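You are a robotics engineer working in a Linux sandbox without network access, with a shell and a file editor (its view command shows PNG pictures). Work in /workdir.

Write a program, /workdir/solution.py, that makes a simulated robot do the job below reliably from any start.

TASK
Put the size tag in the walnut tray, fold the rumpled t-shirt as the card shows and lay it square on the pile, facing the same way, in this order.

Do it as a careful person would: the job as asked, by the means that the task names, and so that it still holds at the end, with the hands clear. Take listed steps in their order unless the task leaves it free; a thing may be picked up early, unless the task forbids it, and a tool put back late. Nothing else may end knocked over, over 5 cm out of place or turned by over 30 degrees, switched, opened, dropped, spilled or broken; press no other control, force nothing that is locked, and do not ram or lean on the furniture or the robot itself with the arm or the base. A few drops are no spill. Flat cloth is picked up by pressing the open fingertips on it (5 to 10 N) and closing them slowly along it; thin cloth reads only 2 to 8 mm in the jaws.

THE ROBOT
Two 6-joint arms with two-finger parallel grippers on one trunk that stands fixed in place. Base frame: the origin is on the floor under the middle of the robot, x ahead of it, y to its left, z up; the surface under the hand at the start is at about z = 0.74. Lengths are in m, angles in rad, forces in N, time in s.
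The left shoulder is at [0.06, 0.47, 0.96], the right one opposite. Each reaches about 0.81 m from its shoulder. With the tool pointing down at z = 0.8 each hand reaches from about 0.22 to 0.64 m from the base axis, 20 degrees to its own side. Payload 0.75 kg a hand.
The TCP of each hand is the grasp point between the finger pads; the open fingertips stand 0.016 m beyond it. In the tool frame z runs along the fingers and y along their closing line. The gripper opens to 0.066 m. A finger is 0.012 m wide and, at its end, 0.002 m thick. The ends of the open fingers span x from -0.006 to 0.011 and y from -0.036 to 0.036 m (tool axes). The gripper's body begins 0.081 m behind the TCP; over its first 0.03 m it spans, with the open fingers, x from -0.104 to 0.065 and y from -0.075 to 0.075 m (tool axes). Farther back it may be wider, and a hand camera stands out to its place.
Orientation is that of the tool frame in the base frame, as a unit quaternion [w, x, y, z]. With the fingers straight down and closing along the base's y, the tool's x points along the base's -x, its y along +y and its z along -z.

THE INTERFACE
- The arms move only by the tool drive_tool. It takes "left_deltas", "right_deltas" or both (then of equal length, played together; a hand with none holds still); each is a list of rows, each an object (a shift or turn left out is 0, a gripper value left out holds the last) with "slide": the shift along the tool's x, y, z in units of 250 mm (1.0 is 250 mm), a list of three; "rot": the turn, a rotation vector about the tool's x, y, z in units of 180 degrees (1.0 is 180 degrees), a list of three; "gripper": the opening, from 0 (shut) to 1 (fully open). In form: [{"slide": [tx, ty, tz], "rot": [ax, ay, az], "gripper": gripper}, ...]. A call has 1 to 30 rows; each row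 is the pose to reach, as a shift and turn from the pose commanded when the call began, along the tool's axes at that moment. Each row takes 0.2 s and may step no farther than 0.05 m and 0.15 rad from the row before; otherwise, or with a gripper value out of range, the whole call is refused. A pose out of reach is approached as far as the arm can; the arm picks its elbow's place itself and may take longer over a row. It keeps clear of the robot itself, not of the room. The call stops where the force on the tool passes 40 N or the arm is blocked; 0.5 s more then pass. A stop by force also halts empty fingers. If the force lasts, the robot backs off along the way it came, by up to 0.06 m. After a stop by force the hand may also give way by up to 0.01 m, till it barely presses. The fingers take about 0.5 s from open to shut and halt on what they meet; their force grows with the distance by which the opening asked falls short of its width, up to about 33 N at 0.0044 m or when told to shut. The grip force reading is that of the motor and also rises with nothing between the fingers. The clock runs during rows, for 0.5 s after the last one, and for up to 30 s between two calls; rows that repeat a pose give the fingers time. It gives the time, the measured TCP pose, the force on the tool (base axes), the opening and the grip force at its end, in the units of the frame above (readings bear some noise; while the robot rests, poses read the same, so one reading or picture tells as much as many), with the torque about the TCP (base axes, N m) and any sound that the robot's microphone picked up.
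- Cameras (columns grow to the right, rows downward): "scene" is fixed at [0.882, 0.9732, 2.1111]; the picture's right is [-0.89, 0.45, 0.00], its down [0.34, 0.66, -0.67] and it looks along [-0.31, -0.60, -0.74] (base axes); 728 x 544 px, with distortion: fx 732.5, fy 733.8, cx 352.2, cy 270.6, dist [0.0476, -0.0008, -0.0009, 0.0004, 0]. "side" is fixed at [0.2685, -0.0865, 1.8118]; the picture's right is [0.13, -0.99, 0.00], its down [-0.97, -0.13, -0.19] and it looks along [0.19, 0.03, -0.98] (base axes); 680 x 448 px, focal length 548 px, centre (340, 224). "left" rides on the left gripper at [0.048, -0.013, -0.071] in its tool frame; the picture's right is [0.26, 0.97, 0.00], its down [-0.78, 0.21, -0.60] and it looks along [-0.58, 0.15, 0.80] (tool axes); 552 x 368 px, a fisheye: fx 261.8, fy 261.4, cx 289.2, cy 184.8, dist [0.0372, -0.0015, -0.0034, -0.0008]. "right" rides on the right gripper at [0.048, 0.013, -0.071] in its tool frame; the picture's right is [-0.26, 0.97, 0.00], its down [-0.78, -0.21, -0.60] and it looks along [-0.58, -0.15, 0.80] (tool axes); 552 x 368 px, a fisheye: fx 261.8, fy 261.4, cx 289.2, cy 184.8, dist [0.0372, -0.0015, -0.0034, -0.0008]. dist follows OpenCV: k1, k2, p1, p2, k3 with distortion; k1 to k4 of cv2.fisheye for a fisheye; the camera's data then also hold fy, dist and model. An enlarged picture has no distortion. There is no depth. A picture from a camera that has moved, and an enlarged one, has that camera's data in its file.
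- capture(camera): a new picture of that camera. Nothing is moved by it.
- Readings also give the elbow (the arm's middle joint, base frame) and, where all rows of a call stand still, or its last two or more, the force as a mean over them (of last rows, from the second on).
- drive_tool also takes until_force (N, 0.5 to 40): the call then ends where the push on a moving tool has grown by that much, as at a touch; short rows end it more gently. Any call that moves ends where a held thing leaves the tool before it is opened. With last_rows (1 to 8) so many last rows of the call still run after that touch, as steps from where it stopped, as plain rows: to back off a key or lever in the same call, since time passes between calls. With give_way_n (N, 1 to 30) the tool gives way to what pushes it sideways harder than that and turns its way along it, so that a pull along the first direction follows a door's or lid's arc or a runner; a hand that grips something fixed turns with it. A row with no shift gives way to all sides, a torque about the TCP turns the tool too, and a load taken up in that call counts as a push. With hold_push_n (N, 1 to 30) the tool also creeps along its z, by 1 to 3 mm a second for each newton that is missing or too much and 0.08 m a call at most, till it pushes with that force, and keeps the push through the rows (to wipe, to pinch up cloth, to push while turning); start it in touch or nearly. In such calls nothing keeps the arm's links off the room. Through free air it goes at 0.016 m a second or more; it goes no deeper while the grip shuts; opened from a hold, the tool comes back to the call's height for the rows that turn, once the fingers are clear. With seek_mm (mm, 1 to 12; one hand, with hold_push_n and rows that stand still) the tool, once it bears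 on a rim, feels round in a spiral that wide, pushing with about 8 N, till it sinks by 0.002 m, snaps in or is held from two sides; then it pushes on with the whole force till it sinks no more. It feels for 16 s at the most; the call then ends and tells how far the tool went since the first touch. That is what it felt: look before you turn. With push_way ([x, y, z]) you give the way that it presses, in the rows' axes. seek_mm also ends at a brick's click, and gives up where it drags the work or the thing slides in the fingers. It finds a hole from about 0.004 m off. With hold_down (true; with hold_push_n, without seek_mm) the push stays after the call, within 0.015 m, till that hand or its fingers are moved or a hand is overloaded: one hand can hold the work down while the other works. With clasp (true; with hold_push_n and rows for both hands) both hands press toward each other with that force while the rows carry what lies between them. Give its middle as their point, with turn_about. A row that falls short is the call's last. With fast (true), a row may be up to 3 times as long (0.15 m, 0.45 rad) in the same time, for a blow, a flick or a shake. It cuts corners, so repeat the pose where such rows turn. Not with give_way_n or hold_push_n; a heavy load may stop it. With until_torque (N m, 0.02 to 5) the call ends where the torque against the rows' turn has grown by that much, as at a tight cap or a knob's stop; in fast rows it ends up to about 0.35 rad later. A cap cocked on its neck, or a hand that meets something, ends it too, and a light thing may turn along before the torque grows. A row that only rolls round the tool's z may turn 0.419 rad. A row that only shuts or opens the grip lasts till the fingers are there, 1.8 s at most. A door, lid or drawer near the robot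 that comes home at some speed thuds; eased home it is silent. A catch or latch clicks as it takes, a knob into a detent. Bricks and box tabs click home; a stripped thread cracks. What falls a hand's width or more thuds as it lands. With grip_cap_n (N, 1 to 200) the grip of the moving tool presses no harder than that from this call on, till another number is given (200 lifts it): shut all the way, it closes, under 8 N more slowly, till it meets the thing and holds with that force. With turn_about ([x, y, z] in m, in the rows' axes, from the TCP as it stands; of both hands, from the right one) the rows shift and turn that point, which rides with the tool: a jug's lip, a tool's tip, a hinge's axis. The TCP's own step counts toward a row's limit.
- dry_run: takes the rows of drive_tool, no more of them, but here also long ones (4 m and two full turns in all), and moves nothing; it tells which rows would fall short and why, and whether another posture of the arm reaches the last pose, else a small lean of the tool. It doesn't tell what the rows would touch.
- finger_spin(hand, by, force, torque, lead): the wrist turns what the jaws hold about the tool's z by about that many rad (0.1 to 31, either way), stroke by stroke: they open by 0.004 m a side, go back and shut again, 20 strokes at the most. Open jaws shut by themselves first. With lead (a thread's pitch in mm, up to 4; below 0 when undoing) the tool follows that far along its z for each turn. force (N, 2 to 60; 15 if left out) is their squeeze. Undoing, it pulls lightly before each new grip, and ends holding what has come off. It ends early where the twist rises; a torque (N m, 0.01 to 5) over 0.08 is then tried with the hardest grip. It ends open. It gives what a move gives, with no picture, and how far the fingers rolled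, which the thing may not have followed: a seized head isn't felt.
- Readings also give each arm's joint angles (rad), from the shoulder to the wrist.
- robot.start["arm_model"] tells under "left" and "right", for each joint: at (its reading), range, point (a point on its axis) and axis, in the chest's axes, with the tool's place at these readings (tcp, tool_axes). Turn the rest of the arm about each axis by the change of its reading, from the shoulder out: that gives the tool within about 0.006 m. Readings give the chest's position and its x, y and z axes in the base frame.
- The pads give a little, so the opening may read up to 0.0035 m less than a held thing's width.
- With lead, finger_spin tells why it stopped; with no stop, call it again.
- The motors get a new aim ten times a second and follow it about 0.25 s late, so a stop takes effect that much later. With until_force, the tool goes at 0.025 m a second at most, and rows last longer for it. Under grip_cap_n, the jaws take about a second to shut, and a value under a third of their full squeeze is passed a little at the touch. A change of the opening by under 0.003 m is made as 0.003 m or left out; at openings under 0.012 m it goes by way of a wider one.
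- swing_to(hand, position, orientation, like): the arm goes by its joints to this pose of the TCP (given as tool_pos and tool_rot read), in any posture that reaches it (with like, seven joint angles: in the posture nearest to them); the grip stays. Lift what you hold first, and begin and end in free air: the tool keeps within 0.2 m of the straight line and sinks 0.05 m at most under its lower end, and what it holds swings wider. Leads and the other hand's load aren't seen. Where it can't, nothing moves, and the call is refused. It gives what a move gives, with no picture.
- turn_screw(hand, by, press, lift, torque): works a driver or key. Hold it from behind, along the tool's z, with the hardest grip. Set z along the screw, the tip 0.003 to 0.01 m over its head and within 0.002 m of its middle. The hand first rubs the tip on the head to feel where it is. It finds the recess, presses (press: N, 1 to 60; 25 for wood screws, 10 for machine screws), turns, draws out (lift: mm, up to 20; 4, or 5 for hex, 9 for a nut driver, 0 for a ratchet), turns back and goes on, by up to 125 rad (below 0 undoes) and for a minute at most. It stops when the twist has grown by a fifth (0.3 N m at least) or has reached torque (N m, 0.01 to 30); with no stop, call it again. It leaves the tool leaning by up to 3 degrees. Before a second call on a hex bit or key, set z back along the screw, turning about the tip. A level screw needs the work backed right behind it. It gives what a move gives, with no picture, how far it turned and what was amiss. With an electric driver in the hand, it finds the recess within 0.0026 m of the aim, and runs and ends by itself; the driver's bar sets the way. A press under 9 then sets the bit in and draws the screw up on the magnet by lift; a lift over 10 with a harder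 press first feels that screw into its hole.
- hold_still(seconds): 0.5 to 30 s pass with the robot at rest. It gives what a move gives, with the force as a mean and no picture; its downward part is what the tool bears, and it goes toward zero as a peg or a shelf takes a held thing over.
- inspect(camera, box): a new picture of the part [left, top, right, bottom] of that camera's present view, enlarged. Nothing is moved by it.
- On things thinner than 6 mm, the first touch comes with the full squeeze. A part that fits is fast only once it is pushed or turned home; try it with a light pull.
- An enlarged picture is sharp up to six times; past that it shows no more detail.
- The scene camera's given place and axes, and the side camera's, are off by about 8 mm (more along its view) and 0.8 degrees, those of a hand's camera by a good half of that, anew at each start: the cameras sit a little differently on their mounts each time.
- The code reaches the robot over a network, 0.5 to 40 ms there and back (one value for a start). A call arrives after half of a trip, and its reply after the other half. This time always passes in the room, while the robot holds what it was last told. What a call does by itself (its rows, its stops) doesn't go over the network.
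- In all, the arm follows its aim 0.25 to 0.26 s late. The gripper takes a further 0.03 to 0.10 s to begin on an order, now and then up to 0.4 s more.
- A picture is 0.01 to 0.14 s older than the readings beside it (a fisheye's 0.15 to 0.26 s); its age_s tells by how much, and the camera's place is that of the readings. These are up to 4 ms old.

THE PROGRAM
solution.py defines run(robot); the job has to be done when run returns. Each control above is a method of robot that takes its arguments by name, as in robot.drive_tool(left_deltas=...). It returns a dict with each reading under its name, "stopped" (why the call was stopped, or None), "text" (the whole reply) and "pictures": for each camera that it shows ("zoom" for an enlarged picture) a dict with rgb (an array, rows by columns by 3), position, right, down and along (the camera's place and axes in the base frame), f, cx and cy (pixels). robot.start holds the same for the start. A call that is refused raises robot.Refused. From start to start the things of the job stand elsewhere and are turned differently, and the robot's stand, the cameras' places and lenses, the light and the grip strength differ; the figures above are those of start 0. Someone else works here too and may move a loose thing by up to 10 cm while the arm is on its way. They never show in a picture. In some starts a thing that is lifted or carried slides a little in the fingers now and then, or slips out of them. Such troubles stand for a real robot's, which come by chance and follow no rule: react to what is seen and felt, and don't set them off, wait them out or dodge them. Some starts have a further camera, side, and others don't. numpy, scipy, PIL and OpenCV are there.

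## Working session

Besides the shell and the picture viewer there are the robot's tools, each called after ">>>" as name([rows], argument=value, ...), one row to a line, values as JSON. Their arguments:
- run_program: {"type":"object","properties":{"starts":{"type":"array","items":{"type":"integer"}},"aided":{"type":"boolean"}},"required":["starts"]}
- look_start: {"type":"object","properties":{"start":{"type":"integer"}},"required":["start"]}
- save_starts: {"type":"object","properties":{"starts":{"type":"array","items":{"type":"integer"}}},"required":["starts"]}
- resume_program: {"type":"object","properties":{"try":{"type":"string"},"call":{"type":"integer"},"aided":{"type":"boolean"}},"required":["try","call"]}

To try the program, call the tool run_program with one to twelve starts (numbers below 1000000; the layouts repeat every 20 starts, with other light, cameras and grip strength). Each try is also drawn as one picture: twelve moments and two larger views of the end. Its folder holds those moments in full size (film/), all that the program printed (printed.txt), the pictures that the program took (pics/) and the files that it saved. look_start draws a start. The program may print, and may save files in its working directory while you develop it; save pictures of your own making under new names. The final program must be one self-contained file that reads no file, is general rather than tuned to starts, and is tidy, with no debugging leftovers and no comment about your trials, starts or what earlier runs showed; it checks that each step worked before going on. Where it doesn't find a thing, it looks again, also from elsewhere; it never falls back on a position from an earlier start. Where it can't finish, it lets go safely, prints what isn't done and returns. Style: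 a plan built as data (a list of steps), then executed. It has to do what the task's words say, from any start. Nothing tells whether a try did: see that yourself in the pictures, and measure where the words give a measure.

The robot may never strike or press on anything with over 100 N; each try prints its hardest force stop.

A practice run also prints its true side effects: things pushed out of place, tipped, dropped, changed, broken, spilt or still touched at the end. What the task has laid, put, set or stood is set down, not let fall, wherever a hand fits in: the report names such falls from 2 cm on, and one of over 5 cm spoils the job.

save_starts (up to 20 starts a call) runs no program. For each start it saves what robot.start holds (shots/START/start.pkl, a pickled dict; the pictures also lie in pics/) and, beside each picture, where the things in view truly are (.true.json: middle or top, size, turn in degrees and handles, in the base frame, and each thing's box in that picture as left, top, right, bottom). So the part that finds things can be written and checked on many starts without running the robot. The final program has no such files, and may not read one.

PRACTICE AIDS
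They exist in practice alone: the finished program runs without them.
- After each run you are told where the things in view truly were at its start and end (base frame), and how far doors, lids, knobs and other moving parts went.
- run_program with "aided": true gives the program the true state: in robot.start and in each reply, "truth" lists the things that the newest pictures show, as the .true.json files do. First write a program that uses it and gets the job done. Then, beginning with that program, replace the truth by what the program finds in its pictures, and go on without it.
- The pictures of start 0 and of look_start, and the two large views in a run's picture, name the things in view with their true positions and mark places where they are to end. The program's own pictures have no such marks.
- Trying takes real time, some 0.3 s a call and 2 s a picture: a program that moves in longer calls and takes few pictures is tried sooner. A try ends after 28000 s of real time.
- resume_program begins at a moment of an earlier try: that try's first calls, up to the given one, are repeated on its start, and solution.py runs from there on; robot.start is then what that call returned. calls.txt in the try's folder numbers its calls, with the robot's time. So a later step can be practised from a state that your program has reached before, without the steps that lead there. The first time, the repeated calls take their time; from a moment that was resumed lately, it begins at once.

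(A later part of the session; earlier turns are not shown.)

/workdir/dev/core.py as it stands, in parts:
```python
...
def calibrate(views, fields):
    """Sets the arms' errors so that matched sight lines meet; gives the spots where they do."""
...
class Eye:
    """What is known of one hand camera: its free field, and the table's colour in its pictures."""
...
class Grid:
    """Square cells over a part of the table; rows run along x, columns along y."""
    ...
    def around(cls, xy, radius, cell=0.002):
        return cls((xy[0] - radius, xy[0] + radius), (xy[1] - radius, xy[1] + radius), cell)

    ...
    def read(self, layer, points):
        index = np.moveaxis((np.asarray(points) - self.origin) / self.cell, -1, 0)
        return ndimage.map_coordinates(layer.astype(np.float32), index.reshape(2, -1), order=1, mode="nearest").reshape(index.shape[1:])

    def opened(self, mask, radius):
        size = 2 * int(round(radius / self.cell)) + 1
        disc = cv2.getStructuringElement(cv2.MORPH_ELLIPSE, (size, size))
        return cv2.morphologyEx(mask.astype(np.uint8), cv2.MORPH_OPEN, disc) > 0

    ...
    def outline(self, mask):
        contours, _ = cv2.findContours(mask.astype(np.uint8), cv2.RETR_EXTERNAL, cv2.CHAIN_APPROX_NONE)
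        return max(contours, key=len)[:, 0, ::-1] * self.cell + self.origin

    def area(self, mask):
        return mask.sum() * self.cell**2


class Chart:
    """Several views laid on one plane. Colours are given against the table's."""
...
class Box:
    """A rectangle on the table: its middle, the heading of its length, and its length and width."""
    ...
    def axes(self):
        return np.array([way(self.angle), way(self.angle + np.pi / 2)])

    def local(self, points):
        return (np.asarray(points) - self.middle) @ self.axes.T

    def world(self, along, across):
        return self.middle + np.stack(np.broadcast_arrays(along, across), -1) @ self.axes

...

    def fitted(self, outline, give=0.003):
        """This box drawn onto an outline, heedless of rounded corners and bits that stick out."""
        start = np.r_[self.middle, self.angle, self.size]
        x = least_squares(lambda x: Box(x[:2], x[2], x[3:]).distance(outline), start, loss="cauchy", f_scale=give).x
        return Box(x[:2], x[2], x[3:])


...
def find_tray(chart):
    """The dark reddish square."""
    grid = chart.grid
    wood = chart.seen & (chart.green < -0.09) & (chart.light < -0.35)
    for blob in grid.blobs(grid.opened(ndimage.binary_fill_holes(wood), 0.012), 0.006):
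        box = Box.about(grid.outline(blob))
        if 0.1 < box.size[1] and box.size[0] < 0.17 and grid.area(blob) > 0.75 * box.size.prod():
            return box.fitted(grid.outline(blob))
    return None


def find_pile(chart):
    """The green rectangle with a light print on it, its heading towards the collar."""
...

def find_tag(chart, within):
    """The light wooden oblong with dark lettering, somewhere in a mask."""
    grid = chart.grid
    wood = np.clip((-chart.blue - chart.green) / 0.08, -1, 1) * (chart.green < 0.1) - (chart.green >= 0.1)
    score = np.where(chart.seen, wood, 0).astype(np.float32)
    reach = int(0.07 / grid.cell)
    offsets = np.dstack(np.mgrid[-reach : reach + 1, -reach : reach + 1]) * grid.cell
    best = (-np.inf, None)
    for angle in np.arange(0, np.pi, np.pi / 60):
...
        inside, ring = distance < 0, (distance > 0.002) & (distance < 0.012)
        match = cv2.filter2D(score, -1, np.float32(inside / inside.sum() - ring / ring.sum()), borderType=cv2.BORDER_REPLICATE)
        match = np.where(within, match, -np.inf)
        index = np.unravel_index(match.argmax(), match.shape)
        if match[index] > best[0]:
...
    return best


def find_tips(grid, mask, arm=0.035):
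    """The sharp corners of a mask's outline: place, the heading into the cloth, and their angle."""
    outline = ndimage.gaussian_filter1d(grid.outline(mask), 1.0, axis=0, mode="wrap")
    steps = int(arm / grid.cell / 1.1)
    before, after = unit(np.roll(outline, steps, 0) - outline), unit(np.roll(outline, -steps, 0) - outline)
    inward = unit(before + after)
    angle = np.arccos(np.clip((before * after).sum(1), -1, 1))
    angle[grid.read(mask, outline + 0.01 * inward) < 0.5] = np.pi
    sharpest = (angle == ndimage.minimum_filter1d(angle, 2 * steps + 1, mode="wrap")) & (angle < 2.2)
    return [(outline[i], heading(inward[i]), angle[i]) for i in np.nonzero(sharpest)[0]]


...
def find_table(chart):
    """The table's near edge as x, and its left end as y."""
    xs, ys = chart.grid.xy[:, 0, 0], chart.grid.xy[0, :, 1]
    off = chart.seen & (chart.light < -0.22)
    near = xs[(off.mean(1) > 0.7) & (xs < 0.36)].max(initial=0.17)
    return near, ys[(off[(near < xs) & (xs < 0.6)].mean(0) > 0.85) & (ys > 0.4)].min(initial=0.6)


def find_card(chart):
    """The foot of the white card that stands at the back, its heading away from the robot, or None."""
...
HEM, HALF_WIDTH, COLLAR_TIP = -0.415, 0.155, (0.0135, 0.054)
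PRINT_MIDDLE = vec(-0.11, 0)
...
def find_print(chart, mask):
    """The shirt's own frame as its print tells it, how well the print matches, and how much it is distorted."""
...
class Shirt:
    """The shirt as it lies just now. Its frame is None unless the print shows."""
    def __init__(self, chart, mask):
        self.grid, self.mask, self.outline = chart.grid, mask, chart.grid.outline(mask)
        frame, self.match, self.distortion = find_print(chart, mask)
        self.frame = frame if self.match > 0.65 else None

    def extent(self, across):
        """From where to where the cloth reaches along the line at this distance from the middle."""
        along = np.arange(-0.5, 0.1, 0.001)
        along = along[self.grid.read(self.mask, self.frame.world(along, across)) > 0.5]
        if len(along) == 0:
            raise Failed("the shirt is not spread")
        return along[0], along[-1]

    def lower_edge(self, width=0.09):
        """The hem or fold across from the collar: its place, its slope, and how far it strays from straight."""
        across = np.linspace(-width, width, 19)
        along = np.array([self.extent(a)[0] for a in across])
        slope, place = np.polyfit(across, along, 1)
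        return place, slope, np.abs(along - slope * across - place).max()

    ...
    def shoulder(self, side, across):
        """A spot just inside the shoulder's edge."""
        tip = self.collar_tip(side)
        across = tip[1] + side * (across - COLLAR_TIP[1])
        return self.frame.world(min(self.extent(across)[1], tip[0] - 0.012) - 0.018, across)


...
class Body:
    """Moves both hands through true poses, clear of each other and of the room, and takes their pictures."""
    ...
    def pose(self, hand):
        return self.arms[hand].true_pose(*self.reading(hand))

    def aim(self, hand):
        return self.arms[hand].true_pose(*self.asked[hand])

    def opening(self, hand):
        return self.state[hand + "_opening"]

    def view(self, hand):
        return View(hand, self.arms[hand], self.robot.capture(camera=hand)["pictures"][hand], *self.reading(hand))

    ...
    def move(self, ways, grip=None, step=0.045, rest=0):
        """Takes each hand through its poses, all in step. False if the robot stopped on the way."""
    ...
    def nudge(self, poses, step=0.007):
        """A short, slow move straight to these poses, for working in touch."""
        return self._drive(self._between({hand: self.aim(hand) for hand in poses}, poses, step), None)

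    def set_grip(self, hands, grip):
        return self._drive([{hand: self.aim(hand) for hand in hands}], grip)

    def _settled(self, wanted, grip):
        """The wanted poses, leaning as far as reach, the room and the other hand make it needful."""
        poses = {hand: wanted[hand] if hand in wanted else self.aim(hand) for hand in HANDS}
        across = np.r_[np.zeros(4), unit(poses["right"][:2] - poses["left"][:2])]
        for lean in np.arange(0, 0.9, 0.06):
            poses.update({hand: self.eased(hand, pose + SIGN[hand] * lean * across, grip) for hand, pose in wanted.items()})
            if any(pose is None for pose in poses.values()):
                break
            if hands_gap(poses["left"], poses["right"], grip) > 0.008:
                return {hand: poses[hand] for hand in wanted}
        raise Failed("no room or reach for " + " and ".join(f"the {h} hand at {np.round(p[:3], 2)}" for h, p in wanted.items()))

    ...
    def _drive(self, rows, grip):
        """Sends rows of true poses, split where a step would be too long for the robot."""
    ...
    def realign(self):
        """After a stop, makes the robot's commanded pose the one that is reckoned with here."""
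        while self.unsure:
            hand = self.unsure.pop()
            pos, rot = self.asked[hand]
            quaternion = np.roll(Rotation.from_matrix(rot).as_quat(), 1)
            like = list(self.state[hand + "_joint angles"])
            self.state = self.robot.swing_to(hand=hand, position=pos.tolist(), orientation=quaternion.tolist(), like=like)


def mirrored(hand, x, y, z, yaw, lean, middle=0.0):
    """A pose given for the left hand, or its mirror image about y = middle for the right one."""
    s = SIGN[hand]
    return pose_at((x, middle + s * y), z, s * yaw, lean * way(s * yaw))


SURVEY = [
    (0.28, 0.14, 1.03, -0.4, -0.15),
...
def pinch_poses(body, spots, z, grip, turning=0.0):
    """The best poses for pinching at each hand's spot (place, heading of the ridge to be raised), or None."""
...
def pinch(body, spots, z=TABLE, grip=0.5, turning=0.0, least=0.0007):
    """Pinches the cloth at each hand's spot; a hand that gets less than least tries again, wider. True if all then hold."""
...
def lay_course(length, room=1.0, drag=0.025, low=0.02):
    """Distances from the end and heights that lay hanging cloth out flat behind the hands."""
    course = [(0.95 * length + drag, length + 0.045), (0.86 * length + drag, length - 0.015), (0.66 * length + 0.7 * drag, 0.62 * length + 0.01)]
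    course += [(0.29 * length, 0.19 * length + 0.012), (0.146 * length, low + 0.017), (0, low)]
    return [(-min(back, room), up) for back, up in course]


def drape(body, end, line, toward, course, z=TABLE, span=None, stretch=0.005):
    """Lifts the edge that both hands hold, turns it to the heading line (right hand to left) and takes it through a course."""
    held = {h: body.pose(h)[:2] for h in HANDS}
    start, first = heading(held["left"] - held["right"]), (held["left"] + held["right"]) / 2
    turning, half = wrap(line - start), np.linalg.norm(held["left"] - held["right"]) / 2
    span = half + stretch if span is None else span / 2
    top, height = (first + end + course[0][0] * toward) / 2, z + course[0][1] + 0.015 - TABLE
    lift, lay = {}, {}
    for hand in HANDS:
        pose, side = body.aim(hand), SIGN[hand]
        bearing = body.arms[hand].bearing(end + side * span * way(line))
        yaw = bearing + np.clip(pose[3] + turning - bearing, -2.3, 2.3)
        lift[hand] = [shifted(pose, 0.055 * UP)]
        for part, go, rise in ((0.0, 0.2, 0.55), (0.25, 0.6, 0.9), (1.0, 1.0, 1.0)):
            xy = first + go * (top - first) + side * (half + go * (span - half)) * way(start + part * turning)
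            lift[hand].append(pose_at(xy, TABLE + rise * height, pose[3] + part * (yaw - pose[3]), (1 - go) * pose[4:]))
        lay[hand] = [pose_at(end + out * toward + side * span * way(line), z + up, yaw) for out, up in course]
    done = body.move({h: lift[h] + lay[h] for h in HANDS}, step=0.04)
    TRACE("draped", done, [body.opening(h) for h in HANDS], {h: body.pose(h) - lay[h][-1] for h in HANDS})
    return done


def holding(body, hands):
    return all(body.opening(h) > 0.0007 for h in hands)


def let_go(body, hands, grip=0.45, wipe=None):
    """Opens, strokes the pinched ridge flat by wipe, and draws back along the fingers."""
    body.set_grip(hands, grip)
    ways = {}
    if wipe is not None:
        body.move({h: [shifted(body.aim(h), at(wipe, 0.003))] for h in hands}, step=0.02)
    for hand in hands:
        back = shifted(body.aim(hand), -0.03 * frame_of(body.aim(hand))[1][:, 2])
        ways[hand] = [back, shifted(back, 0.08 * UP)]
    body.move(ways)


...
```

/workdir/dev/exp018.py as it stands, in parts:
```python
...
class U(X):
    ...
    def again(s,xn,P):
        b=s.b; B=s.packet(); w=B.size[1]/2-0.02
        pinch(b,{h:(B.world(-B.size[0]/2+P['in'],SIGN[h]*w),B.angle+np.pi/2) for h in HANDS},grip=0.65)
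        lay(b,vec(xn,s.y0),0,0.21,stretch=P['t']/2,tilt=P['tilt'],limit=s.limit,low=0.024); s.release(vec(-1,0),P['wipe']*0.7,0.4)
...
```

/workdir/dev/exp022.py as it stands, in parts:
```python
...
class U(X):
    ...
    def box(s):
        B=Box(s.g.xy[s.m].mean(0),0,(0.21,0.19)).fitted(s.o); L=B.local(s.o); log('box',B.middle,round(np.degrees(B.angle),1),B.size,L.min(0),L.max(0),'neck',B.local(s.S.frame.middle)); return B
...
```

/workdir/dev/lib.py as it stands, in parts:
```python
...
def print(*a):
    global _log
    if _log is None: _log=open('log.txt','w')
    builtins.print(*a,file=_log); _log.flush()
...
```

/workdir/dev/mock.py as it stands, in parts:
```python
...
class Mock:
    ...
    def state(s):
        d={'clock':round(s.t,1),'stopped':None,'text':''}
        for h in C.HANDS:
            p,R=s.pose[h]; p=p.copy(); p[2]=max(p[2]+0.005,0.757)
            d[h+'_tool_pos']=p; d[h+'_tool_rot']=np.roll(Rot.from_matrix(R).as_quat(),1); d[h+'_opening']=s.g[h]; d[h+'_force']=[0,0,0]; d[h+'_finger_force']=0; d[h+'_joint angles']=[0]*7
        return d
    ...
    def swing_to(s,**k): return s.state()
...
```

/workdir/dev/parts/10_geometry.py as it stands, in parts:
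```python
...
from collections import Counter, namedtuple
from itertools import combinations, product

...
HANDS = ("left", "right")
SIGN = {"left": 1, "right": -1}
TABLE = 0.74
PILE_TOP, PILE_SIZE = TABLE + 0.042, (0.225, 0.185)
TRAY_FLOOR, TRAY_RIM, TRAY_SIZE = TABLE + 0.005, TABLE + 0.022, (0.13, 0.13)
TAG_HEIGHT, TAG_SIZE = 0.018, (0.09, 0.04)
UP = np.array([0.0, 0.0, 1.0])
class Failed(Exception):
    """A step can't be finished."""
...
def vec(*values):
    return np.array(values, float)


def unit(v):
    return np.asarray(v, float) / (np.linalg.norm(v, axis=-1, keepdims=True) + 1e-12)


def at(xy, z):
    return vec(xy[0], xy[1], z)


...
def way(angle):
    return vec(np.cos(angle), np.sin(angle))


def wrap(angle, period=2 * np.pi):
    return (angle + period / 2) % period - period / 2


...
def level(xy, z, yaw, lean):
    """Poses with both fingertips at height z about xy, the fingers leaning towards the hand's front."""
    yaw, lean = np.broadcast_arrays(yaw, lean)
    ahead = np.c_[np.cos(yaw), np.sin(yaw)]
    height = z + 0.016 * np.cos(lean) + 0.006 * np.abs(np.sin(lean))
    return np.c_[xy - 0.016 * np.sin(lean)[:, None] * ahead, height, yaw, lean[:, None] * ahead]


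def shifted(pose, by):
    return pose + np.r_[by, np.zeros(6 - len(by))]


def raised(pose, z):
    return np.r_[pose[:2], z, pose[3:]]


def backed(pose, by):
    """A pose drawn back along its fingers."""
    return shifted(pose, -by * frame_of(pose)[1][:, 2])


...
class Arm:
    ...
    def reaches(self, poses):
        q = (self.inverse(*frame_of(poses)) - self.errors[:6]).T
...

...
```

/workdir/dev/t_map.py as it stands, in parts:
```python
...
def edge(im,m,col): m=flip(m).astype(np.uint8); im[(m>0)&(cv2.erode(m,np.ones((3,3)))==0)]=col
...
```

View /workdir/v/a.png

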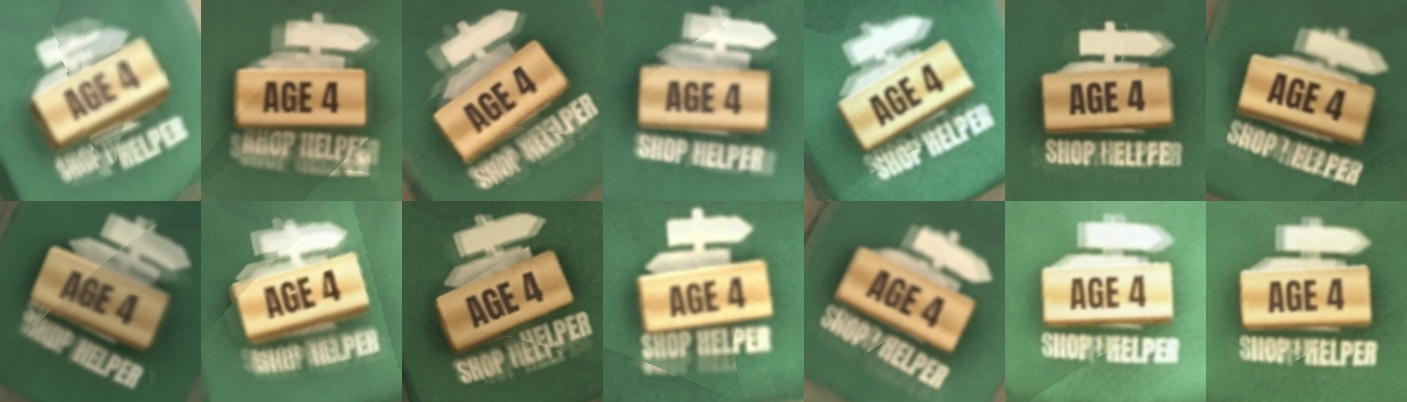

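```bash
cd /workdir/dev; python3 - <<'E'
def sub(f,a,b):
    s=open(f).read(); assert a in s,(f,a); open(f,'w').write(s.replace(a,b,1))
def between(f,a,b,new):
    s=open(f).read(); i=s.index(a); j=s.index(b,i) if b else len(s); open(f,'w').write(s[:i]+new+s[j:])
f='parts/35_find.py'
between(f,'def find_tag','def find_tips','''def find_tag(chart, within):
    """The light orange oblong somewhere in a mask, or None."""
    grid = chart.grid
    orange = np.float32(np.clip((-chart.blue - chart.green) / 0.1, -0.5, 1))
    look = orange + np.float32(np.clip(ndimage.grey_closing(chart.light, size=int(0.009 / grid.cell)), -1, 0.5))
    reach = int(0.065 / grid.cell)
    offsets = np.dstack(np.mgrid[-reach : reach + 1, -reach : reach + 1]) * grid.cell
    best = (0.55, None)
    for angle in np.arange(0, np.pi, np.pi / 60):
        distance = Box((0, 0), angle, TAG_SIZE).distance(offsets)
        inside, ring = (np.float32(part / part.sum()) for part in (distance < 0, (distance > 0.002) & (distance < 0.01)))
        match = cv2.filter2D(look, -1, inside - ring) * (within & (cv2.filter2D(orange, -1, inside) > 0.3))
        index = np.unravel_index(match.argmax(), match.shape)
        if match[index] > best[0]:
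            best = (match[index], Box(grid.xy[index], wrap(angle, np.pi), TAG_SIZE))
    TRACE("tag score", round(float(best[0]), 2))
    return best[1]


''')
sub(f,'(chart.light < -0.35)','(chart.light < -0.25)')
sub(f,'''    def fitted(self''','''    def moved(self, middle, angle=None):
        return Box(middle, self.angle if angle is None else angle, self.size)

    def rim(self):
        """The corners and the middles of the sides."""
        return self.world(*(np.array([(1, 1, 1, 0, -1, -1, -1, 0), (1, 0, -1, -1, -1, 0, 1, 1)]) * self.size[:, None] / 2))

    def near(self, other, shift, turning, period=2 * np.pi):
        return np.linalg.norm(self.middle - other.middle) < shift and abs(wrap(self.angle - other.angle, period)) < turning

    def __repr__(self):  # DEV
        return f"Box({self.middle.round(4)}, {np.degrees(self.angle):.1f}, {self.size.round(3)})"  # DEV

    def fitted(self''')
sub('parts/10_geometry.py','(0.225, 0.185)','(0.208, 0.18)')
f='parts/40_body.py'
between(f,'    def set_grip','    def _settled','''    def arrive(self, hand, pose, grip=None):
        """Comes down onto a pose, making up for the arm's sag."""
        if not self.move({hand: [shifted(pose, 0.045 * UP), shifted(pose, 0.022 * UP)]}, grip):
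            return False
        return self.nudge({hand: shifted(pose, self.aim(hand)[:3] - self.pose(hand)[:3])}, 0.008)

    def alone(self, hand, pose, grip):
        """Takes one hand to a pose while the other gets out of its way."""
        return self.move({h: [pose if h == hand else mirrored(h, *PARKED)] for h in HANDS}, grip, rest=1)

    def set_grip(self, hands, grip):
        return self._drive([{hand: self.aim(hand) for hand in hands}], grip)

    def let_go(self, hands, grip, wipe=None):
        """Opens, strokes pinched cloth flat by wipe, and draws back along the fingers."""
        self.set_grip(hands, grip)
        if wipe is not None:
            self.move({h: [shifted(self.aim(h), at(wipe, 0.003))] for h in hands}, step=0.02)
        backs = {h: backed(self.aim(h), 0.03) for h in hands}
        self.move({h: [back, shifted(back, 0.08 * UP)] for h, back in backs.items()})

''')
sub(f,'''            self.state = self.robot.swing_to(hand=hand, position=pos.tolist(), orientation=quaternion.tolist(), like=like)
''','''            with suppress(self.robot.Refused):
                self.state = self.robot.swing_to(hand=hand, position=pos.tolist(), orientation=quaternion.tolist(), like=like)
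''')
sub('parts/10_geometry.py','from itertools','from contextlib import suppress\nfrom itertools')
sub(f,'SURVEY = [','''PARKED = (0.36, 0.36, 1.0, -0.7, 0.0)
OVERHEAD = [(0.33, 0.16, 1.09, -1.65, -0.2), (0.45, 0.15, 1.09, -1.55, 0.2)]
SURVEY = [''')
f='parts/50_cloth.py'
sub(f,'''    ahead = np.c_[np.cos(yaw), np.sin(yaw)]
    height = z + 0.016 * np.cos(lean) + 0.006 * np.abs(np.sin(lean))
    poses = np.c_[xy - 0.016 * np.sin(lean)[:, None] * ahead, height, yaw, lean[:, None] * ahead]
''','''    poses = level(xy, z, yaw, lean)
''')
between(f,'    done = body.move({h: lift','def holding','''    done = body.move({h: lift[h] + lay[h] for h in HANDS}, step=0.04)
    TRACE("draped", done, [body.opening(h) for h in HANDS], {h: body.pose(h) - lay[h][-1] for h in HANDS})
    if not done:
        passed = sum(z + up > body.pose("left")[2] for _, up in course[:-1])
        body.move({h: lay[h][passed:] for h in HANDS}, step=0.04)
    return done


''')
between(f,'def let_go',None,'')
open('parts/99_dev.py','w').write('''

def TRACE(*a):  # DEV
    pass  # DEV
''')
E
cat > parts/55_scene.py <<'E'
# ---------------------------------------------------------------- keeping track


class Scene:
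    """Where things were last seen, and the ways of looking again."""

    def __init__(self, body):
        self.body, self.eyes, self.surveys = body, None, 0
        self.edge = self.left_end = self.card = None
        self.tag = self.tray = self.pile = self.heap = self.shirt = None
        self.tag_set_down, self.seam, self.homes = False, None, {}

    def views(self, stations):
        """A picture from each of some poses, given by hand."""
        body, views = self.body, []
        for poses in stations:
            ways = {h: [poses.get(h, mirrored(h, *PARKED))] for h in HANDS}
            if not body.move(ways, 1.0, rest=1):
                body.move(ways, 1.0, rest=1)
            body.realign()
            views += [body.view(hand) for hand in poses]
        TRACE("views", views)
        return views

    def both(self, rows, y=0.0):
        return self.views([{hand: mirrored(hand, *row, y) for hand in HANDS} for row in rows])

    def overhead(self, y):
        near = sum(self.body.aim(hand)[0] for hand in HANDS) < 0.8
        return self.both(OVERHEAD if near else OVERHEAD[::-1], y)

    def close_up(self, xy, z):
        """Two pictures of a place, as steeply as the nearer hand can take them."""
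        hand = "left" if xy[1] > 0 else "right"
        bearing, stations = self.body.arms[hand].bearing(xy), []
        tilts = np.array(sorted(np.arange(-0.5, 0.9, 0.05), key=abs))[:, None]
        for yaw in bearing + np.sign(self.body.aim(hand)[3] - bearing + 1e-9) * vec(0.9, -0.7):
            places = xy - 0.25 * np.sin(tilts) * way(bearing) + 0.03 * way(yaw)
            poses = np.c_[places, z + 0.25 * np.cos(tilts), yaw + 0 * tilts, tilts * way(bearing) - 0.25 * way(yaw)]
            stations.append({hand: poses[self.body.fits(hand, poses, 1.0).argmax()]})
        return self.views(stations)

    def chart(self, views, z, xy=None, radius=0.2):
        """The views laid on the plane at height z: about one place, or over all of the table."""
        grid = Grid((0.12, 0.95), (-0.72, 0.6), 0.003) if xy is None else Grid.around(xy, radius)
        return Chart(grid, views, self.eyes, z)

    def survey(self):
        """Calibrates the arms and finds all things; each time from a little elsewhere."""
        views = self.both(SURVEY, (0.0, -0.04, 0.04)[self.surveys % 3])
        self.surveys += 1
        self.eyes = {hand: Eye([view for view in views if view.hand == hand]) for hand in HANDS}
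        calibrate(views, {hand: eye.field for hand, eye in self.eyes.items()})
        chart = self.chart(views, TABLE + 0.002)
        (self.edge, self.left_end), self.card = find_table(chart), find_card(chart)
        if self.card:
            for height in (0.05, 0.12, 0.19, 0.265):
                back = 0.56 * (height - 0.05)
                tier = Box(self.card.world(back / 2, 0), self.card.angle, (0.2 - back, max(self.card.size[1], 0.43)))
                self.body.room["card", height] = (tier, TABLE + height)
        self.put("pile", find_pile(self.chart(views, PILE_TOP - 0.017)), PILE_TOP)
        self.put("tray", find_tray(self.chart(views, TRAY_RIM - 0.004)), TRAY_RIM)
        if self.pile and self.tray:
            heap = chart.grid.blobs(chart.footprint & (self.pile.distance(chart.grid.xy) > 0.015), 0.005)
            if heap:
                self.heap = chart.grid.outline(heap[0])
                self.body.room["heap"] = (Box(chart.grid.xy[heap[0]].mean(0), 0, (0.11, 0.11)), TABLE + 0.1)
            self.tag = self.tag_in(views)
        TRACE("survey", self.edge, self.left_end, self.card, self.pile, self.tray, self.tag)

    def put(self, name, box, top):
        setattr(self, name, box)
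        if box:
            self.body.room[name] = (box, top)

    def support(self, xy):
        """The height of what a small thing at this place rests on."""
        return PILE_TOP if self.pile.distance(xy) < 0 else TRAY_FLOOR if self.tray.distance(xy) < 0 else TABLE

    def tag_in(self, views, xy=None, radius=0.12):
        if xy is None:
            chart = self.chart(views, PILE_TOP + TAG_HEIGHT)
            tag = find_tag(chart, self.pile.distance(chart.grid.xy) < 0)
            chart = self.chart(views, TABLE + TAG_HEIGHT)
            tag = tag or find_tag(chart, chart.grid.xy[..., 0] > self.edge)
            return tag and self.tag_in(views, tag.middle, 0.04)
        chart = self.chart(views, self.support(xy) + TAG_HEIGHT, xy, radius + 0.07)
        tag = find_tag(chart, np.linalg.norm(chart.grid.xy - xy, axis=2) < radius)
        return self.tag_in(views, tag.middle, 0.03) if tag and radius > 0.05 else tag

    def see_tag(self, views=None):
        """Looks for the tag where it should be, and then everywhere."""
        tag = self.tag_in(views or self.close_up(self.tag.middle, self.support(self.tag.middle)), self.tag.middle)
        if tag is None:
            views = self.both(SURVEY[1::2])
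            self.see_tray(views)
            tag = self.tag_in(views)
        if tag is None:
            raise Failed("the size tag is not to be seen")
        self.tag = tag
        TRACE("see", "tag", tag)

    def see_tray(self, views=None):
        """Looks for the tray where it should be, and then everywhere."""
        views = views or self.close_up(self.tray.middle, TRAY_RIM)
        tray = find_tray(self.chart(views, TRAY_RIM - 0.004, self.tray.middle, 0.25))
        tray = tray or find_tray(self.chart(self.both(SURVEY[1::2]), TRAY_RIM - 0.004))
        if tray is None:
            raise Failed("the tray is not to be seen")
        self.put("tray", Box(tray.middle, self.tray.angle + wrap(tray.angle - self.tray.angle, np.pi / 2), TRAY_SIZE), TRAY_RIM)
        TRACE("see", "tray", self.tray)

    def see_pile(self, views=None):
        """Fits the pile's outline anew, and gives the frame of the top shirt's print if that shows."""
        for attempt in range(2):
            views = self.both(SURVEY[1::2]) if attempt else views or self.close_up(self.pile.middle, PILE_TOP)
            chart = self.chart(views, PILE_TOP - 0.017, self.pile.middle, 0.27)
            grid, usual = chart.grid, self.pile.distance(chart.grid.xy) < 0
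            blobs = grid.blobs(grid.opened(chart.cloth, 0.002), 0.02)
            if blobs:
                blob = max(blobs, key=lambda blob: (blob & usual).sum())
                middle = grid.xy[blob].mean(0) if grid.area(blob) < 0.055 else self.pile.middle
                pile = Box(middle, self.pile.angle, PILE_SIZE).fitted(grid.outline(blob))
                if np.abs(pile.size - PILE_SIZE).max() < 0.06:
                    self.put("pile", pile, PILE_TOP)
                    chart = self.chart(views, PILE_TOP, pile.middle)
                    frame, match, _ = find_print(chart, pile.distance(chart.grid.xy) < 0)
                    TRACE("see", "pile", pile, frame, round(match, 2))
                    return frame if match > 0.65 else None
        raise Failed("the pile is not to be seen")

    def see_shirt(self, y):
        """Finds the largest piece of cloth beside the pile, and gives the views."""
        for shift in (0.0, -0.08, 0.08):
            views = self.overhead(y + shift)
            chart = Chart(Grid((0.14, 0.82), (y - 0.42, y + 0.42)), views, self.eyes, TABLE + 0.005)
            beside = self.pile.distance(chart.grid.xy) > 0.012
            blobs = chart.grid.blobs(chart.grid.opened(chart.cloth & beside, 0.002), 0.012)
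            if blobs:
                self.shirt = Shirt(chart, blobs[0])
                TRACE("see", "shirt", self.shirt)
                return views
        raise Failed("the shirt is not to be seen")

    def middle(self):
        """The y about which the shirt is spread."""
        return float(np.clip(self.homes.get("pile", self.pile).rim()[:, 1].max() + 0.22, 0.0, 0.06))

    def farthest(self, y):
        """How far ahead cloth can be laid about this y."""
        if self.card is None:
            return 0.69
        foot = self.card.world(-0.1, vec(-0.5, 0.5) * max(self.card.size[1], 0.43))
        return min(0.69, np.interp([y - 0.15, y + 0.15], foot[:, 1], foot[:, 0]).min() - 0.02)


E
cat > parts/60_things.py <<'E'
# ---------------------------------------------------------------- the tag and the tray

CARRYING = TABLE + 0.145


def grasps(body, hand, box, z, grip):
    """Poses that close across a box, for each lean and either way round, and their cost: infinite where they don't fit."""
    flip, lean = (a.ravel() for a in np.meshgrid((0, np.pi), np.arange(-0.7, 0.75, 0.1)))
    bearing = body.arms[hand].bearing(box.middle)
    swing = wrap(box.angle + flip - bearing)
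    poses = level(box.middle, z, bearing + swing, lean)
    fits = body.fits(hand, poses, grip) & body.arms[hand].reaches(shifted(poses, -0.012 * UP)) & (np.abs(swing) < 2.4)
    return poses, np.where(fits, np.abs(lean) + 0.15 * np.abs(swing), np.inf)


def transfer(body, hand, start, start_z, goals, goal_z, grip):
    """The best poses for taking a box and putting it at one of some goals, and that goal; or None."""
    takes, effort = grasps(body, hand, start, start_z, grip)
    best = (np.inf, None)
    for goal in goals:
        puts, cost = grasps(body, hand, goal, goal_z, grip)
        i = (cost + effort).argmin()
        if (cost + effort)[i] < best[0]:
            best = ((cost + effort)[i], (takes[i], puts[i], goal))
    return best[1]


def tag_transfer(scene, hand, tag, goals):
    return transfer(scene.body, hand, tag, scene.support(tag.middle) + 0.003, goals, scene.support(goals[0].middle) + 0.001, 1.0)


def in_tray(scene):
    return [scene.tag.moved(scene.tray.middle, scene.tray.angle + k * np.pi / 2) for k in range(4)]


def hand_for_tray(scene, tag):
    return next((hand for hand in HANDS if tag_transfer(scene, hand, tag, in_tray(scene))), None)


def carry_tag(scene, hand, goals):
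    body = scene.body
    take, _, _ = tag_transfer(scene, hand, scene.tag, goals)
    body.alone(hand, backed(take, 0.1), 1.0)
    tag = scene.tag_in([body.view(hand)], scene.tag.middle, 0.03)
    TRACE("see", "hover", tag)
    if tag and not tag.near(scene.tag, 0.02, 0.3, np.pi):
        raise Failed("the size tag has been moved")
    take, put, goal = tag_transfer(scene, hand, tag or scene.tag, goals) or tag_transfer(scene, hand, scene.tag, goals)
    scene.tag_set_down = False
    if not (body.arrive(hand, take) and body.set_grip([hand], 0.0) and 0.012 < body.opening(hand) < 0.046):
        body.let_go([hand], 1.0)
        raise Failed("the size tag was missed")
    TRACE("took", hand, body.opening(hand), body.pose(hand) - take)
    scene.tag = goal
    held = body.move({hand: [raised(take, CARRYING), raised(put, CARRYING)]}, step=0.04) and body.opening(hand) > 0.012
    if body.opening(hand) > 0.012:
        scene.tag_set_down = body.arrive(hand, put) and held and body.opening(hand) > 0.012
    TRACE("put", hand, body.opening(hand), body.pose(hand) - put, body.state[hand + "_force"])
    body.let_go([hand], 0.9)


def free_spots(scene):
    """Places and headings for the tag on the bare table between the arms, the best first."""
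    grid = Grid((0.28, 0.58), (-0.24, 0.24), 0.01)
    taken = np.zeros(grid.xy.shape[:2], np.uint8)
    cv2.fillPoly(taken, [np.int32((scene.heap - grid.origin)[:, ::-1] / grid.cell + 0.5)], 1)
    gaps = [grid.distance(taken > 0), scene.pile.distance(grid.xy), scene.tray.distance(grid.xy), grid.xy[..., 0] - scene.edge]
    far = np.max([np.linalg.norm(grid.xy - arm.shoulder[:2], axis=2) for arm in scene.body.arms.values()], axis=0)
    spots = []
    for angle in np.arange(0, np.pi, np.pi / 6):
        rim = np.vstack([Box((0, 0), angle, size).rim() for size in (TAG_SIZE, (0.02, 0.09))])
        room = grid.read(np.min(gaps, axis=0), grid.xy[:, :, None] + rim).min(-1)
        good = (room > 0.004) & (far < 0.7)
        spots += [(cost, xy, angle) for cost, xy in zip((np.maximum(far, 0.6) - 3 * np.minimum(room, 0.025))[good], grid.xy[good])]
    return [Box(xy, angle, TAG_SIZE) for _, xy, angle in sorted(spots, key=lambda spot: spot[0])]


def pass_tag(scene):
    """Where no hand reaches both the tag and the tray, one lays the tag out for the other."""
    if hand_for_tray(scene, scene.tag):
        return
    hand = "left" if scene.tag.middle[1] > 0 else "right"
    for spot in free_spots(scene)[:600]:
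        goals = [spot, spot.moved(spot.middle, spot.angle + np.pi)]
        if tag_transfer(scene, hand, scene.tag, goals) and hand_for_tray(scene, spot):
            TRACE("spot", spot)
            return carry_tag(scene, hand, goals)
    raise Failed("there is no free spot for the size tag")


def tag_within_reach(scene):
    scene.see_tag()
    return hand_for_tray(scene, scene.tag) is not None


def stow_tag(scene):
    hand = hand_for_tray(scene, scene.tag)
    if hand is None:
        raise Failed("the size tag lies out of reach")
    carry_tag(scene, hand, in_tray(scene))


def tag_stowed(scene):
    views = scene.close_up(scene.tray.middle, TRAY_RIM)
    scene.see_tray(views)
    scene.see_tag(views)
    return scene.tag_set_down and scene.tray.distance(scene.tag.rim()).max() < -0.002


def slide_tray(scene, goal):
    """Takes the tray by a wall that the tag leaves free, and slides it over the table."""
    body, tray = scene.body, scene.tray
    options = []
    for angle in tray.angle + np.arange(4) * np.pi / 2:
        wall = Box(tray.middle + (TRAY_SIZE[0] / 2 - 0.004) * way(angle + np.pi / 2), angle, (0.02, 0.04))
        poses = transfer(body, "left", wall, TRAY_FLOOR + 0.004, [wall.moved(wall.middle + goal - tray.middle)], TRAY_FLOOR + 0.004, 0.45)
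        if poses:
            options.append((max(0.035 - scene.tag.distance(wall.middle), 0) + 0.01 * np.linalg.norm(poses[0][4:]), poses))
    if not options:
        raise Failed("the tray lies out of reach")
    take, put, _ = min(options, key=lambda option: option[0])[1]
    body.alone("left", shifted(take, 0.12 * UP), 0.45)
    if body.arrive("left", take) and body.set_grip(["left"], 0.0) and 0.002 < body.opening("left") < 0.014:
        TRACE("took", "tray", body.opening("left"), body.pose("left") - take)
        body.move({"left": [body.aim("left") + put - take]}, step=0.025)
        scene.tag, scene.tray = scene.tag.moved(scene.tag.middle + goal - tray.middle), tray.moved(goal)
    TRACE("put", "tray", body.opening("left"), body.pose("left") - put, body.state["left_force"])
    body.let_go(["left"], 0.45)


def tray_in_way(scene):
    """How far the tray reaches into the place where the shirt is folded."""
    return max(scene.middle() + 0.245, 0.29) - scene.tray.rim()[:, 1].min()


def move_tray_aside(scene):
    if tray_in_way(scene) > 0:
        scene.homes.setdefault("tray", scene.tray)
        x, y = scene.tray.middle
        slide_tray(scene, vec(np.clip(x, 0.38, 0.5), min(y + tray_in_way(scene) + 0.025, scene.left_end - 0.07)))


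def tray_aside(scene):
    if "tray" in scene.homes:
        scene.see_tray()
    return tray_in_way(scene) < 0.005


def move_tray_back(scene):
    if "tray" in scene.homes:
        views = scene.close_up(scene.tray.middle, TRAY_RIM)
        scene.see_tray(views)
        scene.tag = scene.tag_in(views, scene.tray.middle, 0.05) or scene.tag
        slide_tray(scene, scene.homes["tray"].middle)


def tray_back(scene):
    scene.see_tray()
    return scene.tray.near(scene.homes.get("tray", scene.tray), 0.025, 0.35)


# ---------------------------------------------------------------- the pile


def strokes(pile, goal):
    """Pushes that bring the pile nearer its goal: what is then left of the way, where the pile ends, and the fingertips' path."""
    shift, turning = goal.middle - pile.middle, wrap(goal.angle - pile.angle)
    for side, part in product(range(4), (1.0, 0.85, 0.7, 0.55, 0.4, 0.25)):
        facing, depth, half = pile.angle + side * np.pi / 2, pile.size[side % 2] / 2, pile.size[1 - side % 2] / 2
        if shift @ way(facing) > 0.008:
            spin = np.clip(turning, *vec(-2.5, 2.5) * (shift @ way(facing)))
            forward, sideways = Box((0, 0), facing + spin / 2, (0, 0)).local(shift)
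            slope = np.clip(sideways / max(forward, 0.001), *vec(-1, 1) * min(0.6, (half - 0.045) / depth))
            steps = [Box(Box(pile.middle, facing + f * spin / 2, (0, 0)).world(f * forward, f * forward * slope), facing + f * spin, (0, 0))
                     for f in np.linspace(0, part, 7)]
            path = [(steps[0].world(-depth - 0.035, -depth * slope), facing)] + [(s.world(-depth, -depth * slope), s.angle) for s in steps[1:]]
            end = pile.moved(steps[-1].middle, pile.angle + part * spin)
            yield np.linalg.norm(goal.middle - end.middle) + 0.1 * abs(turning - part * spin), end, path


def push_pile(scene, goal):
    """One push with the open fingertips, low against the pile's side."""
    body, options = scene.body, []
    body.room.pop("pile", None)
    for (left_over, end, path), hand, lean, flip in product(list(strokes(scene.pile, goal)), HANDS, (0.35, 0.2, 0.08, 0.55), (0, 1)):
        places, facings = map(np.array, zip(*path))
        bearing = body.arms[hand].bearing(places[3])
        yaws = facings - facings[3] + bearing + wrap(facings[3] + flip * np.pi - bearing)
        poses = level(places, TABLE + 0.009, yaws, lean * (1 - 2 * flip))
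        if body.fits(hand, poses, 1.0).all() and body.arms[hand].reaches(shifted(poses, -0.012 * UP)).all():
            options.append((left_over + 0.02 * abs(lean - 0.35) + 0.003 * flip, hand, poses, end))
    if not options:
        raise Failed("the pile lies out of reach")
    _, hand, poses, end = min(options, key=lambda option: option[0])
    TRACE("push", hand, scene.pile, "to", end, "goal", goal, poses[0], poses[-1])
    body.alone(hand, raised(poses[0], CARRYING), 1.0)
    if body.arrive(hand, poses[0]):
        sag = (body.aim(hand)[2] - poses[0][2]) * UP
        body.move({hand: list(shifted(poses[1:], sag))}, step=0.028)
        scene.pile = end
    TRACE("pushed", body.pose(hand) - poses[-1], body.state[hand + "_force"])
    away = shifted(body.aim(hand), -0.025 * unit(poses[-1][4:]))
    body.move({hand: [away, raised(away, CARRYING)]})


def stretch_to(scene, pile):
    """How far the left hand has to reach to lay the shirt on the pile there."""
    return np.linalg.norm(pile.world(-0.094, -0.115) - scene.body.arms["left"].shoulder[:2])


def laying_place(scene):
    """The place nearest to the pile's own at which both hands can lay the shirt on it."""
    home = scene.homes.get("pile", scene.pile)
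    x, angle = max(np.clip(home.middle[0], 0.39, 0.42), scene.edge + 0.125), np.clip(home.angle, -0.3, 0.05)
    places = (Box((x, y), angle, PILE_SIZE) for y in np.arange(-0.2, 0.1, 0.005))
    return next(place for place in places if stretch_to(scene, place) < 0.712)


def fetch_pile(scene):
    if "pile" not in scene.homes:
        frame = scene.see_pile()
        if frame and abs(wrap(frame.angle - scene.pile.angle)) > np.pi / 2:
            scene.pile = scene.pile.moved(scene.pile.middle, wrap(scene.pile.angle + np.pi))
        scene.homes["pile"] = scene.pile
    push_pile(scene, laying_place(scene))


def pile_fetched(scene):
    scene.see_pile()
    return stretch_to(scene, scene.pile) < 0.732 and scene.pile.near(laying_place(scene), 0.05, 0.25)


def return_pile(scene):
    if "pile" in scene.homes:
        push_pile(scene, scene.homes["pile"])


def pile_back(scene):
    scene.see_pile()
    return scene.pile.near(scene.homes.get("pile", scene.pile), 0.024, 0.25)


E
cat > parts/70_fold.py <<'E'
# ---------------------------------------------------------------- folding the shirt

HALFWAY, FIRST_SIDE, SECOND_SIDE = -0.2, -0.1, 0.083
LAST_FOLD = [(-0.015, 0.36), (-0.03, 0.31), (-0.09, 0.255), (-0.135, 0.225), (-0.175, 0.171)]
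LAST_FOLD += [(-0.145, 0.166), (-0.085, 0.116), (-0.037, 0.066), (0, 0.028)]


def frame_of_shirt(scene):
    if scene.shirt is None or scene.shirt.frame is None:
        raise Failed("the shirt's print doesn't show")
    return scene.shirt.frame


def pull_by_corners(scene):
    """Takes two corners on the near side and lays the shirt out away from the robot, which turns it over."""
    body, y, tips = scene.body, scene.middle(), scene.shirt.tips
    pairs = [(a, b) for a, b in product(tips, tips) if a[0][1] - b[0][1] > 0.08]
    pairs.sort(key=lambda p: p[1][0][1] - p[0][0][1] + 1.5 * (p[0][0][0] + p[1][0][0]) + 0.05 * (p[0][2] + p[1][2]))
    for pair in pairs:
        spots = {hand: (xy + 0.012 * way(inward), inward) for hand, (xy, inward, _) in zip(HANDS, pair)}
        if pinch_poses(body, spots, TABLE, 0.55):
            TRACE("corners", spots)
            pinch(body, spots, grip=0.55)
            x = min(max(0.655, scene.edge + 0.4), scene.farthest(y))
            drape(body, vec(x, y), np.pi / 2, vec(1, 0), lay_course(0.39, x - 0.245), span=0.31)
            return body.let_go(HANDS, 0.45)
    raise Failed("the shirt shows no two corners within reach")


def pull_by_shoulders(scene):
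    """Lifts the shirt by its shoulders, so that it hangs out, and lays it down with the collar towards the robot."""
    body, shirt, y = scene.body, scene.shirt, scene.middle()
    across = 0.11 if shirt.lower_edge()[0] < -0.28 else 0.072
    spots = {hand: (shirt.shoulder(-SIGN[hand], across), shirt.frame.angle + np.pi / 2) for hand in HANDS}
    pinch(body, spots, grip=0.45, turning=wrap(np.pi - shirt.frame.angle))
    far = min(scene.farthest(y), 0.68)
    x, span = max(0.25, far - 0.39, scene.edge + 0.05), max(np.linalg.norm(spots["left"][0] - spots["right"][0]) + 0.008, 2 * across)
    drape(body, vec(x, y), np.pi / 2, vec(-1, 0), lay_course(0.385, far - x), span=span)
    body.let_go(HANDS, 0.35, vec(-0.025, 0))


def spread(scene):
    scene.body.room.pop("heap", None)
    if scene.shirt is None:
        scene.see_shirt(np.clip(scene.heap[:, 1].mean(), -0.08, 0.08))
    frame = scene.shirt.frame
    if frame and abs(wrap(frame.angle - np.pi)) < 1.9:
        pull_by_shoulders(scene)
    else:
        pull_by_corners(scene)


def is_spread(scene):
    scene.see_shirt(scene.middle())
    shirt, frame = scene.shirt, frame_of_shirt(scene)
    wide = shirt.covers(HALFWAY, vec(-0.135, 0.135))
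    return wide and shirt.distortion < 0.15 and shirt.lower_edge()[0] < -0.28 and abs(wrap(frame.angle - np.pi)) < 0.6


def fold_hem(scene):
    """Lifts the shirt along its waist and lays it down doubled, the hem under the collar."""
    body, frame = scene.body, frame_of_shirt(scene)
    pinch(body, {hand: (frame.world(HALFWAY, -SIGN[hand] * 0.13), frame.angle + np.pi / 2) for hand in HANDS}, grip=0.42)
    drape(body, vec(max(0.52, scene.edge + 0.26), scene.middle()), np.pi / 2, vec(1, 0), lay_course(0.21, drag=0.05))
    body.let_go(HANDS, 0.35, vec(0.025, 0))


def doubled(shirt, longest):
    if shirt.frame is None:
        return False
    place, slope, stray = shirt.lower_edge()
    return 0.18 < -place < longest and abs(slope) < 0.12 and stray < 0.012


def hem_folded(scene):
    scene.see_shirt(scene.middle())
    return doubled(scene.shirt, 0.212)


def seam_of(shirt, across):
    """Where to pinch along a side fold, so that both hands get all layers: by the collar, and by the lower edge."""
    fold = shirt.lower_edge()[0]
    return min(-0.034, 2 * fold - HEM - 0.013, shirt.extent(across)[1] - 0.016), shirt.extent(0.96 * across)[0] + 0.018


def pinch_seam(body, frame, across, seam, z, turning):
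    spots = {hand: (frame.world(along, across), frame.angle) for hand, along in zip(("right", "left"), seam)}
    TRACE("seam", across, seam)
    pinch(body, spots, z, 0.72, turning, least=0.004)


def squared(shirt):
    """The shirt's frame, turned halfway to its lower edge."""
    angle = shirt.frame.angle - 0.5 * shirt.lower_edge()[1]
    return shirt.frame.moved(shirt.frame.world(*PRINT_MIDDLE) - PRINT_MIDDLE[0] * way(angle), angle)


def fold_side(scene):
    """Lifts the shirt along one side's fold, turns it and lays it down with that side and sleeve underneath."""
    body, _ = scene.body, frame_of_shirt(scene)
    seam = seam_of(scene.shirt, FIRST_SIDE)
    pinch_seam(body, squared(scene.shirt), FIRST_SIDE, seam, TABLE, np.pi / 2)
    x, y = max(0.285, scene.edge + 0.02), 0.08 + (seam[0] - seam[1]) / 2
    course = lay_course(0.3, min(scene.farthest(y), 0.6) - x, 0.03, 0.024)
    drape(body, vec(x, y), np.pi / 2, vec(-1, 0), course, stretch=0.004)
    body.let_go(HANDS, 0.4, vec(-0.025, 0))


def side_folded(scene):
    scene.see_shirt(0.08)
    shirt = scene.shirt
    return doubled(shirt, 0.219) and shirt.covers(-0.11, vec(-0.08, 0.12)) and not shirt.covers(-0.11, vec(-0.13))


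def lay_on_pile(scene):
    """Lifts the shirt along the other side's fold and lays it on the pile in a Z: side and sleeve first, the front over them."""
    body = scene.body
    if scene.seam is None:
        top = scene.see_pile(scene.see_shirt(0.04))
        scene.top = top or scene.pile.moved(scene.pile.world(PILE_SIZE[0] / 2, 0))
        frame_of_shirt(scene)
        scene.seam, frame, z = seam_of(scene.shirt, SECOND_SIDE), squared(scene.shirt), TABLE
    else:
        frame, z = frame_of_shirt(scene), PILE_TOP
    top = scene.top
    pinch_seam(body, frame, SECOND_SIDE, scene.seam, z, wrap(top.angle - frame.angle))
    drape(body, top.world(np.mean(scene.seam), 0.06), top.angle + np.pi - 0.035, top.axes[1], LAST_FOLD, PILE_TOP, stretch=0.004)
    body.let_go(HANDS, 0.4, 0.02 * top.axes[1])


def lies_square(scene):
    views = scene.overhead(scene.pile.middle[1])
    chart = scene.chart(views, PILE_TOP + 0.012, scene.pile.middle, 0.27)
    blobs = chart.grid.blobs(chart.grid.opened(chart.cloth, 0.002), 0.02)
    if not blobs:
        return False
    scene.shirt = Shirt(chart, blobs[0])
    frame = frame_of_shirt(scene)
    offset, beyond = scene.top.local(frame.world(*PRINT_MIDDLE)) - PRINT_MIDDLE, scene.pile.distance(scene.shirt.outline).max()
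    TRACE("see", "laid", scene.shirt, offset, np.degrees(wrap(frame.angle - scene.top.angle)), beyond)
    return np.abs(offset).max() < 0.015 and abs(wrap(frame.angle - scene.top.angle)) < 0.12 and beyond < 0.03


E
cat > parts/80_plan.py <<'E'
# ---------------------------------------------------------------- the plan


def all_found(scene):
    return None not in (scene.tag, scene.tray, scene.pile) and scene.heap is not None


def park(scene):
    scene.views([{}])


def parked(scene):
    return all(scene.body.pose(hand)[2] > CARRYING for hand in HANDS)


# A step whose check fails is taken again, from the step called back if it names one, until its tries are used up.
Step = namedtuple("Step", "key goal action check tries back", defaults=[None])
PLAN = [
    Step("survey", "find the tag, the tray, the shirt and the pile", Scene.survey, all_found, 3),
    Step("pass", "bring the size tag within reach of the tray", pass_tag, tag_within_reach, 4),
    Step("stow", "put the size tag in the tray", stow_tag, tag_stowed, 4, "pass"),
    Step("clear", "slide the tray aside", move_tray_aside, tray_aside, 3),
    Step("spread", "spread the shirt", spread, is_spread, 5),
    Step("hem", "fold the hem to the collar", fold_hem, hem_folded, 3, "spread"),
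    Step("side", "fold one side and sleeve in", fold_side, side_folded, 3, "spread"),
    Step("fetch", "bring the pile within reach of both hands", fetch_pile, pile_fetched, 4),
    Step("lay", "fold the other side in and lay the shirt square on the pile", lay_on_pile, lies_square, 2),
    Step("pile", "put the pile back in its place", return_pile, pile_back, 6),
    Step("tray", "put the tray back in its place", move_tray_back, tray_back, 3),
    Step("park", "take the hands clear", park, parked, 2),
]


def get_clear(body):
    """After a step that broke off: opens what is shut and lifts what is low."""
    low = [hand for hand in HANDS if body.pose(hand)[2] < CARRYING - 0.03 or body.grips[hand] == 0]
    if low:
        body.let_go(low, 0.8)


def succeeds(step, scene):
    """Takes a step, and then looks at what came of it."""
    troubles = (Failed, scene.body.robot.Refused)
    TRACE("step", step.key, scene.body.state["clock"])
    try:
        step.action(scene)
    except troubles as trouble:
        print(f"Trying to {step.goal}: {trouble}.")
        with suppress(*troubles):
            get_clear(scene.body)
    try:
        return step.check(scene)
    except troubles as trouble:
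        print(f"After trying to {step.goal}: {trouble}.")
        return False


def run(robot):
    scene, keys = Scene(Body(robot)), [step.key for step in PLAN]
    failures, done, index = Counter(), {}, 0
    while index < len(PLAN):
        step = PLAN[index]
        done[step.key] = succeeds(step, scene)
        TRACE("result", step.key, done[step.key])
        failures[step.key] += not done[step.key]
        if not done[step.key] and failures[step.key] < step.tries:
            index = keys.index(step.back or step.key)
        elif all_found(scene):
            index += 1
        else:
            break
    left_undone = [step.goal for step in PLAN if not done.get(step.key)]
    print("Not done: " + "; ".join(left_undone) + "." if left_undone else "The job is done.")
E
python3 - <<'E'
def sub(f,a,b):
    s=open(f).read(); assert a in s,(f,a); open(f,'w').write(s.replace(a,b,1))
f='/workdir/dev/parts/36_shirt.py'
sub(f,'''        self.frame = frame if self.match > 0.65 else None
''','''        self.frame = frame if self.match > 0.65 else None
        footprint = self.grid.blobs(self.grid.opened(chart.footprint & (self.grid.distance(mask) < 0.005), 0.002))
        self.tips = find_tips(self.grid, footprint[0] if footprint else mask)

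    def __repr__(self):  # DEV
        try:  # DEV
            more = self.frame and (np.round(self.lower_edge(), 4), [round(1000 * self.extent(w)[1]) for w in (-0.08, 0, 0.08, 0.1, 0.12)])  # DEV
        except Failed:  # DEV
            more = "narrow"  # DEV
        return f"Shirt({self.match:.2f} {self.distortion:.2f} {self.frame} {more})"  # DEV

    def covers(self, along, across):
        return bool((self.grid.read(self.mask, self.frame.world(along, across)) > 0.5).all())
''')
sub(f,'def lower_edge(self, width=0.09)','def lower_edge(self, width=0.07)')
sub('/workdir/dev/parts/55_scene.py','self.tag_set_down, self.seam, self.homes = False, None, {}','self.tag_set_down, self.seam, self.top, self.homes = False, None, None, {}')
E
cat > build.py <<'E'
import glob,re,sys
src=''.join(open(f).read() for f in sorted(glob.glob('/workdir/dev/parts/*.py')))
open('/workdir/dev/core.py','w').write(src.rstrip('\n')+'\n')
lines=[l for l in src.split('\n') if not l.lstrip().startswith('TRACE(') and not l.endswith('# DEV')]
out=re.sub(r'\n\n\n+(    )',r'\n\n\1','\n'.join(lines)); out=re.sub(r'\n{4,}','\n\n\n',out).rstrip('\n')+'\n'
compile(out,'final','exec'); open('/workdir/dev/final.py','w').write(out)
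E
python3 build.py; wc -l final.py; python3 -c "import core"
```

```text
1445 final.py
```

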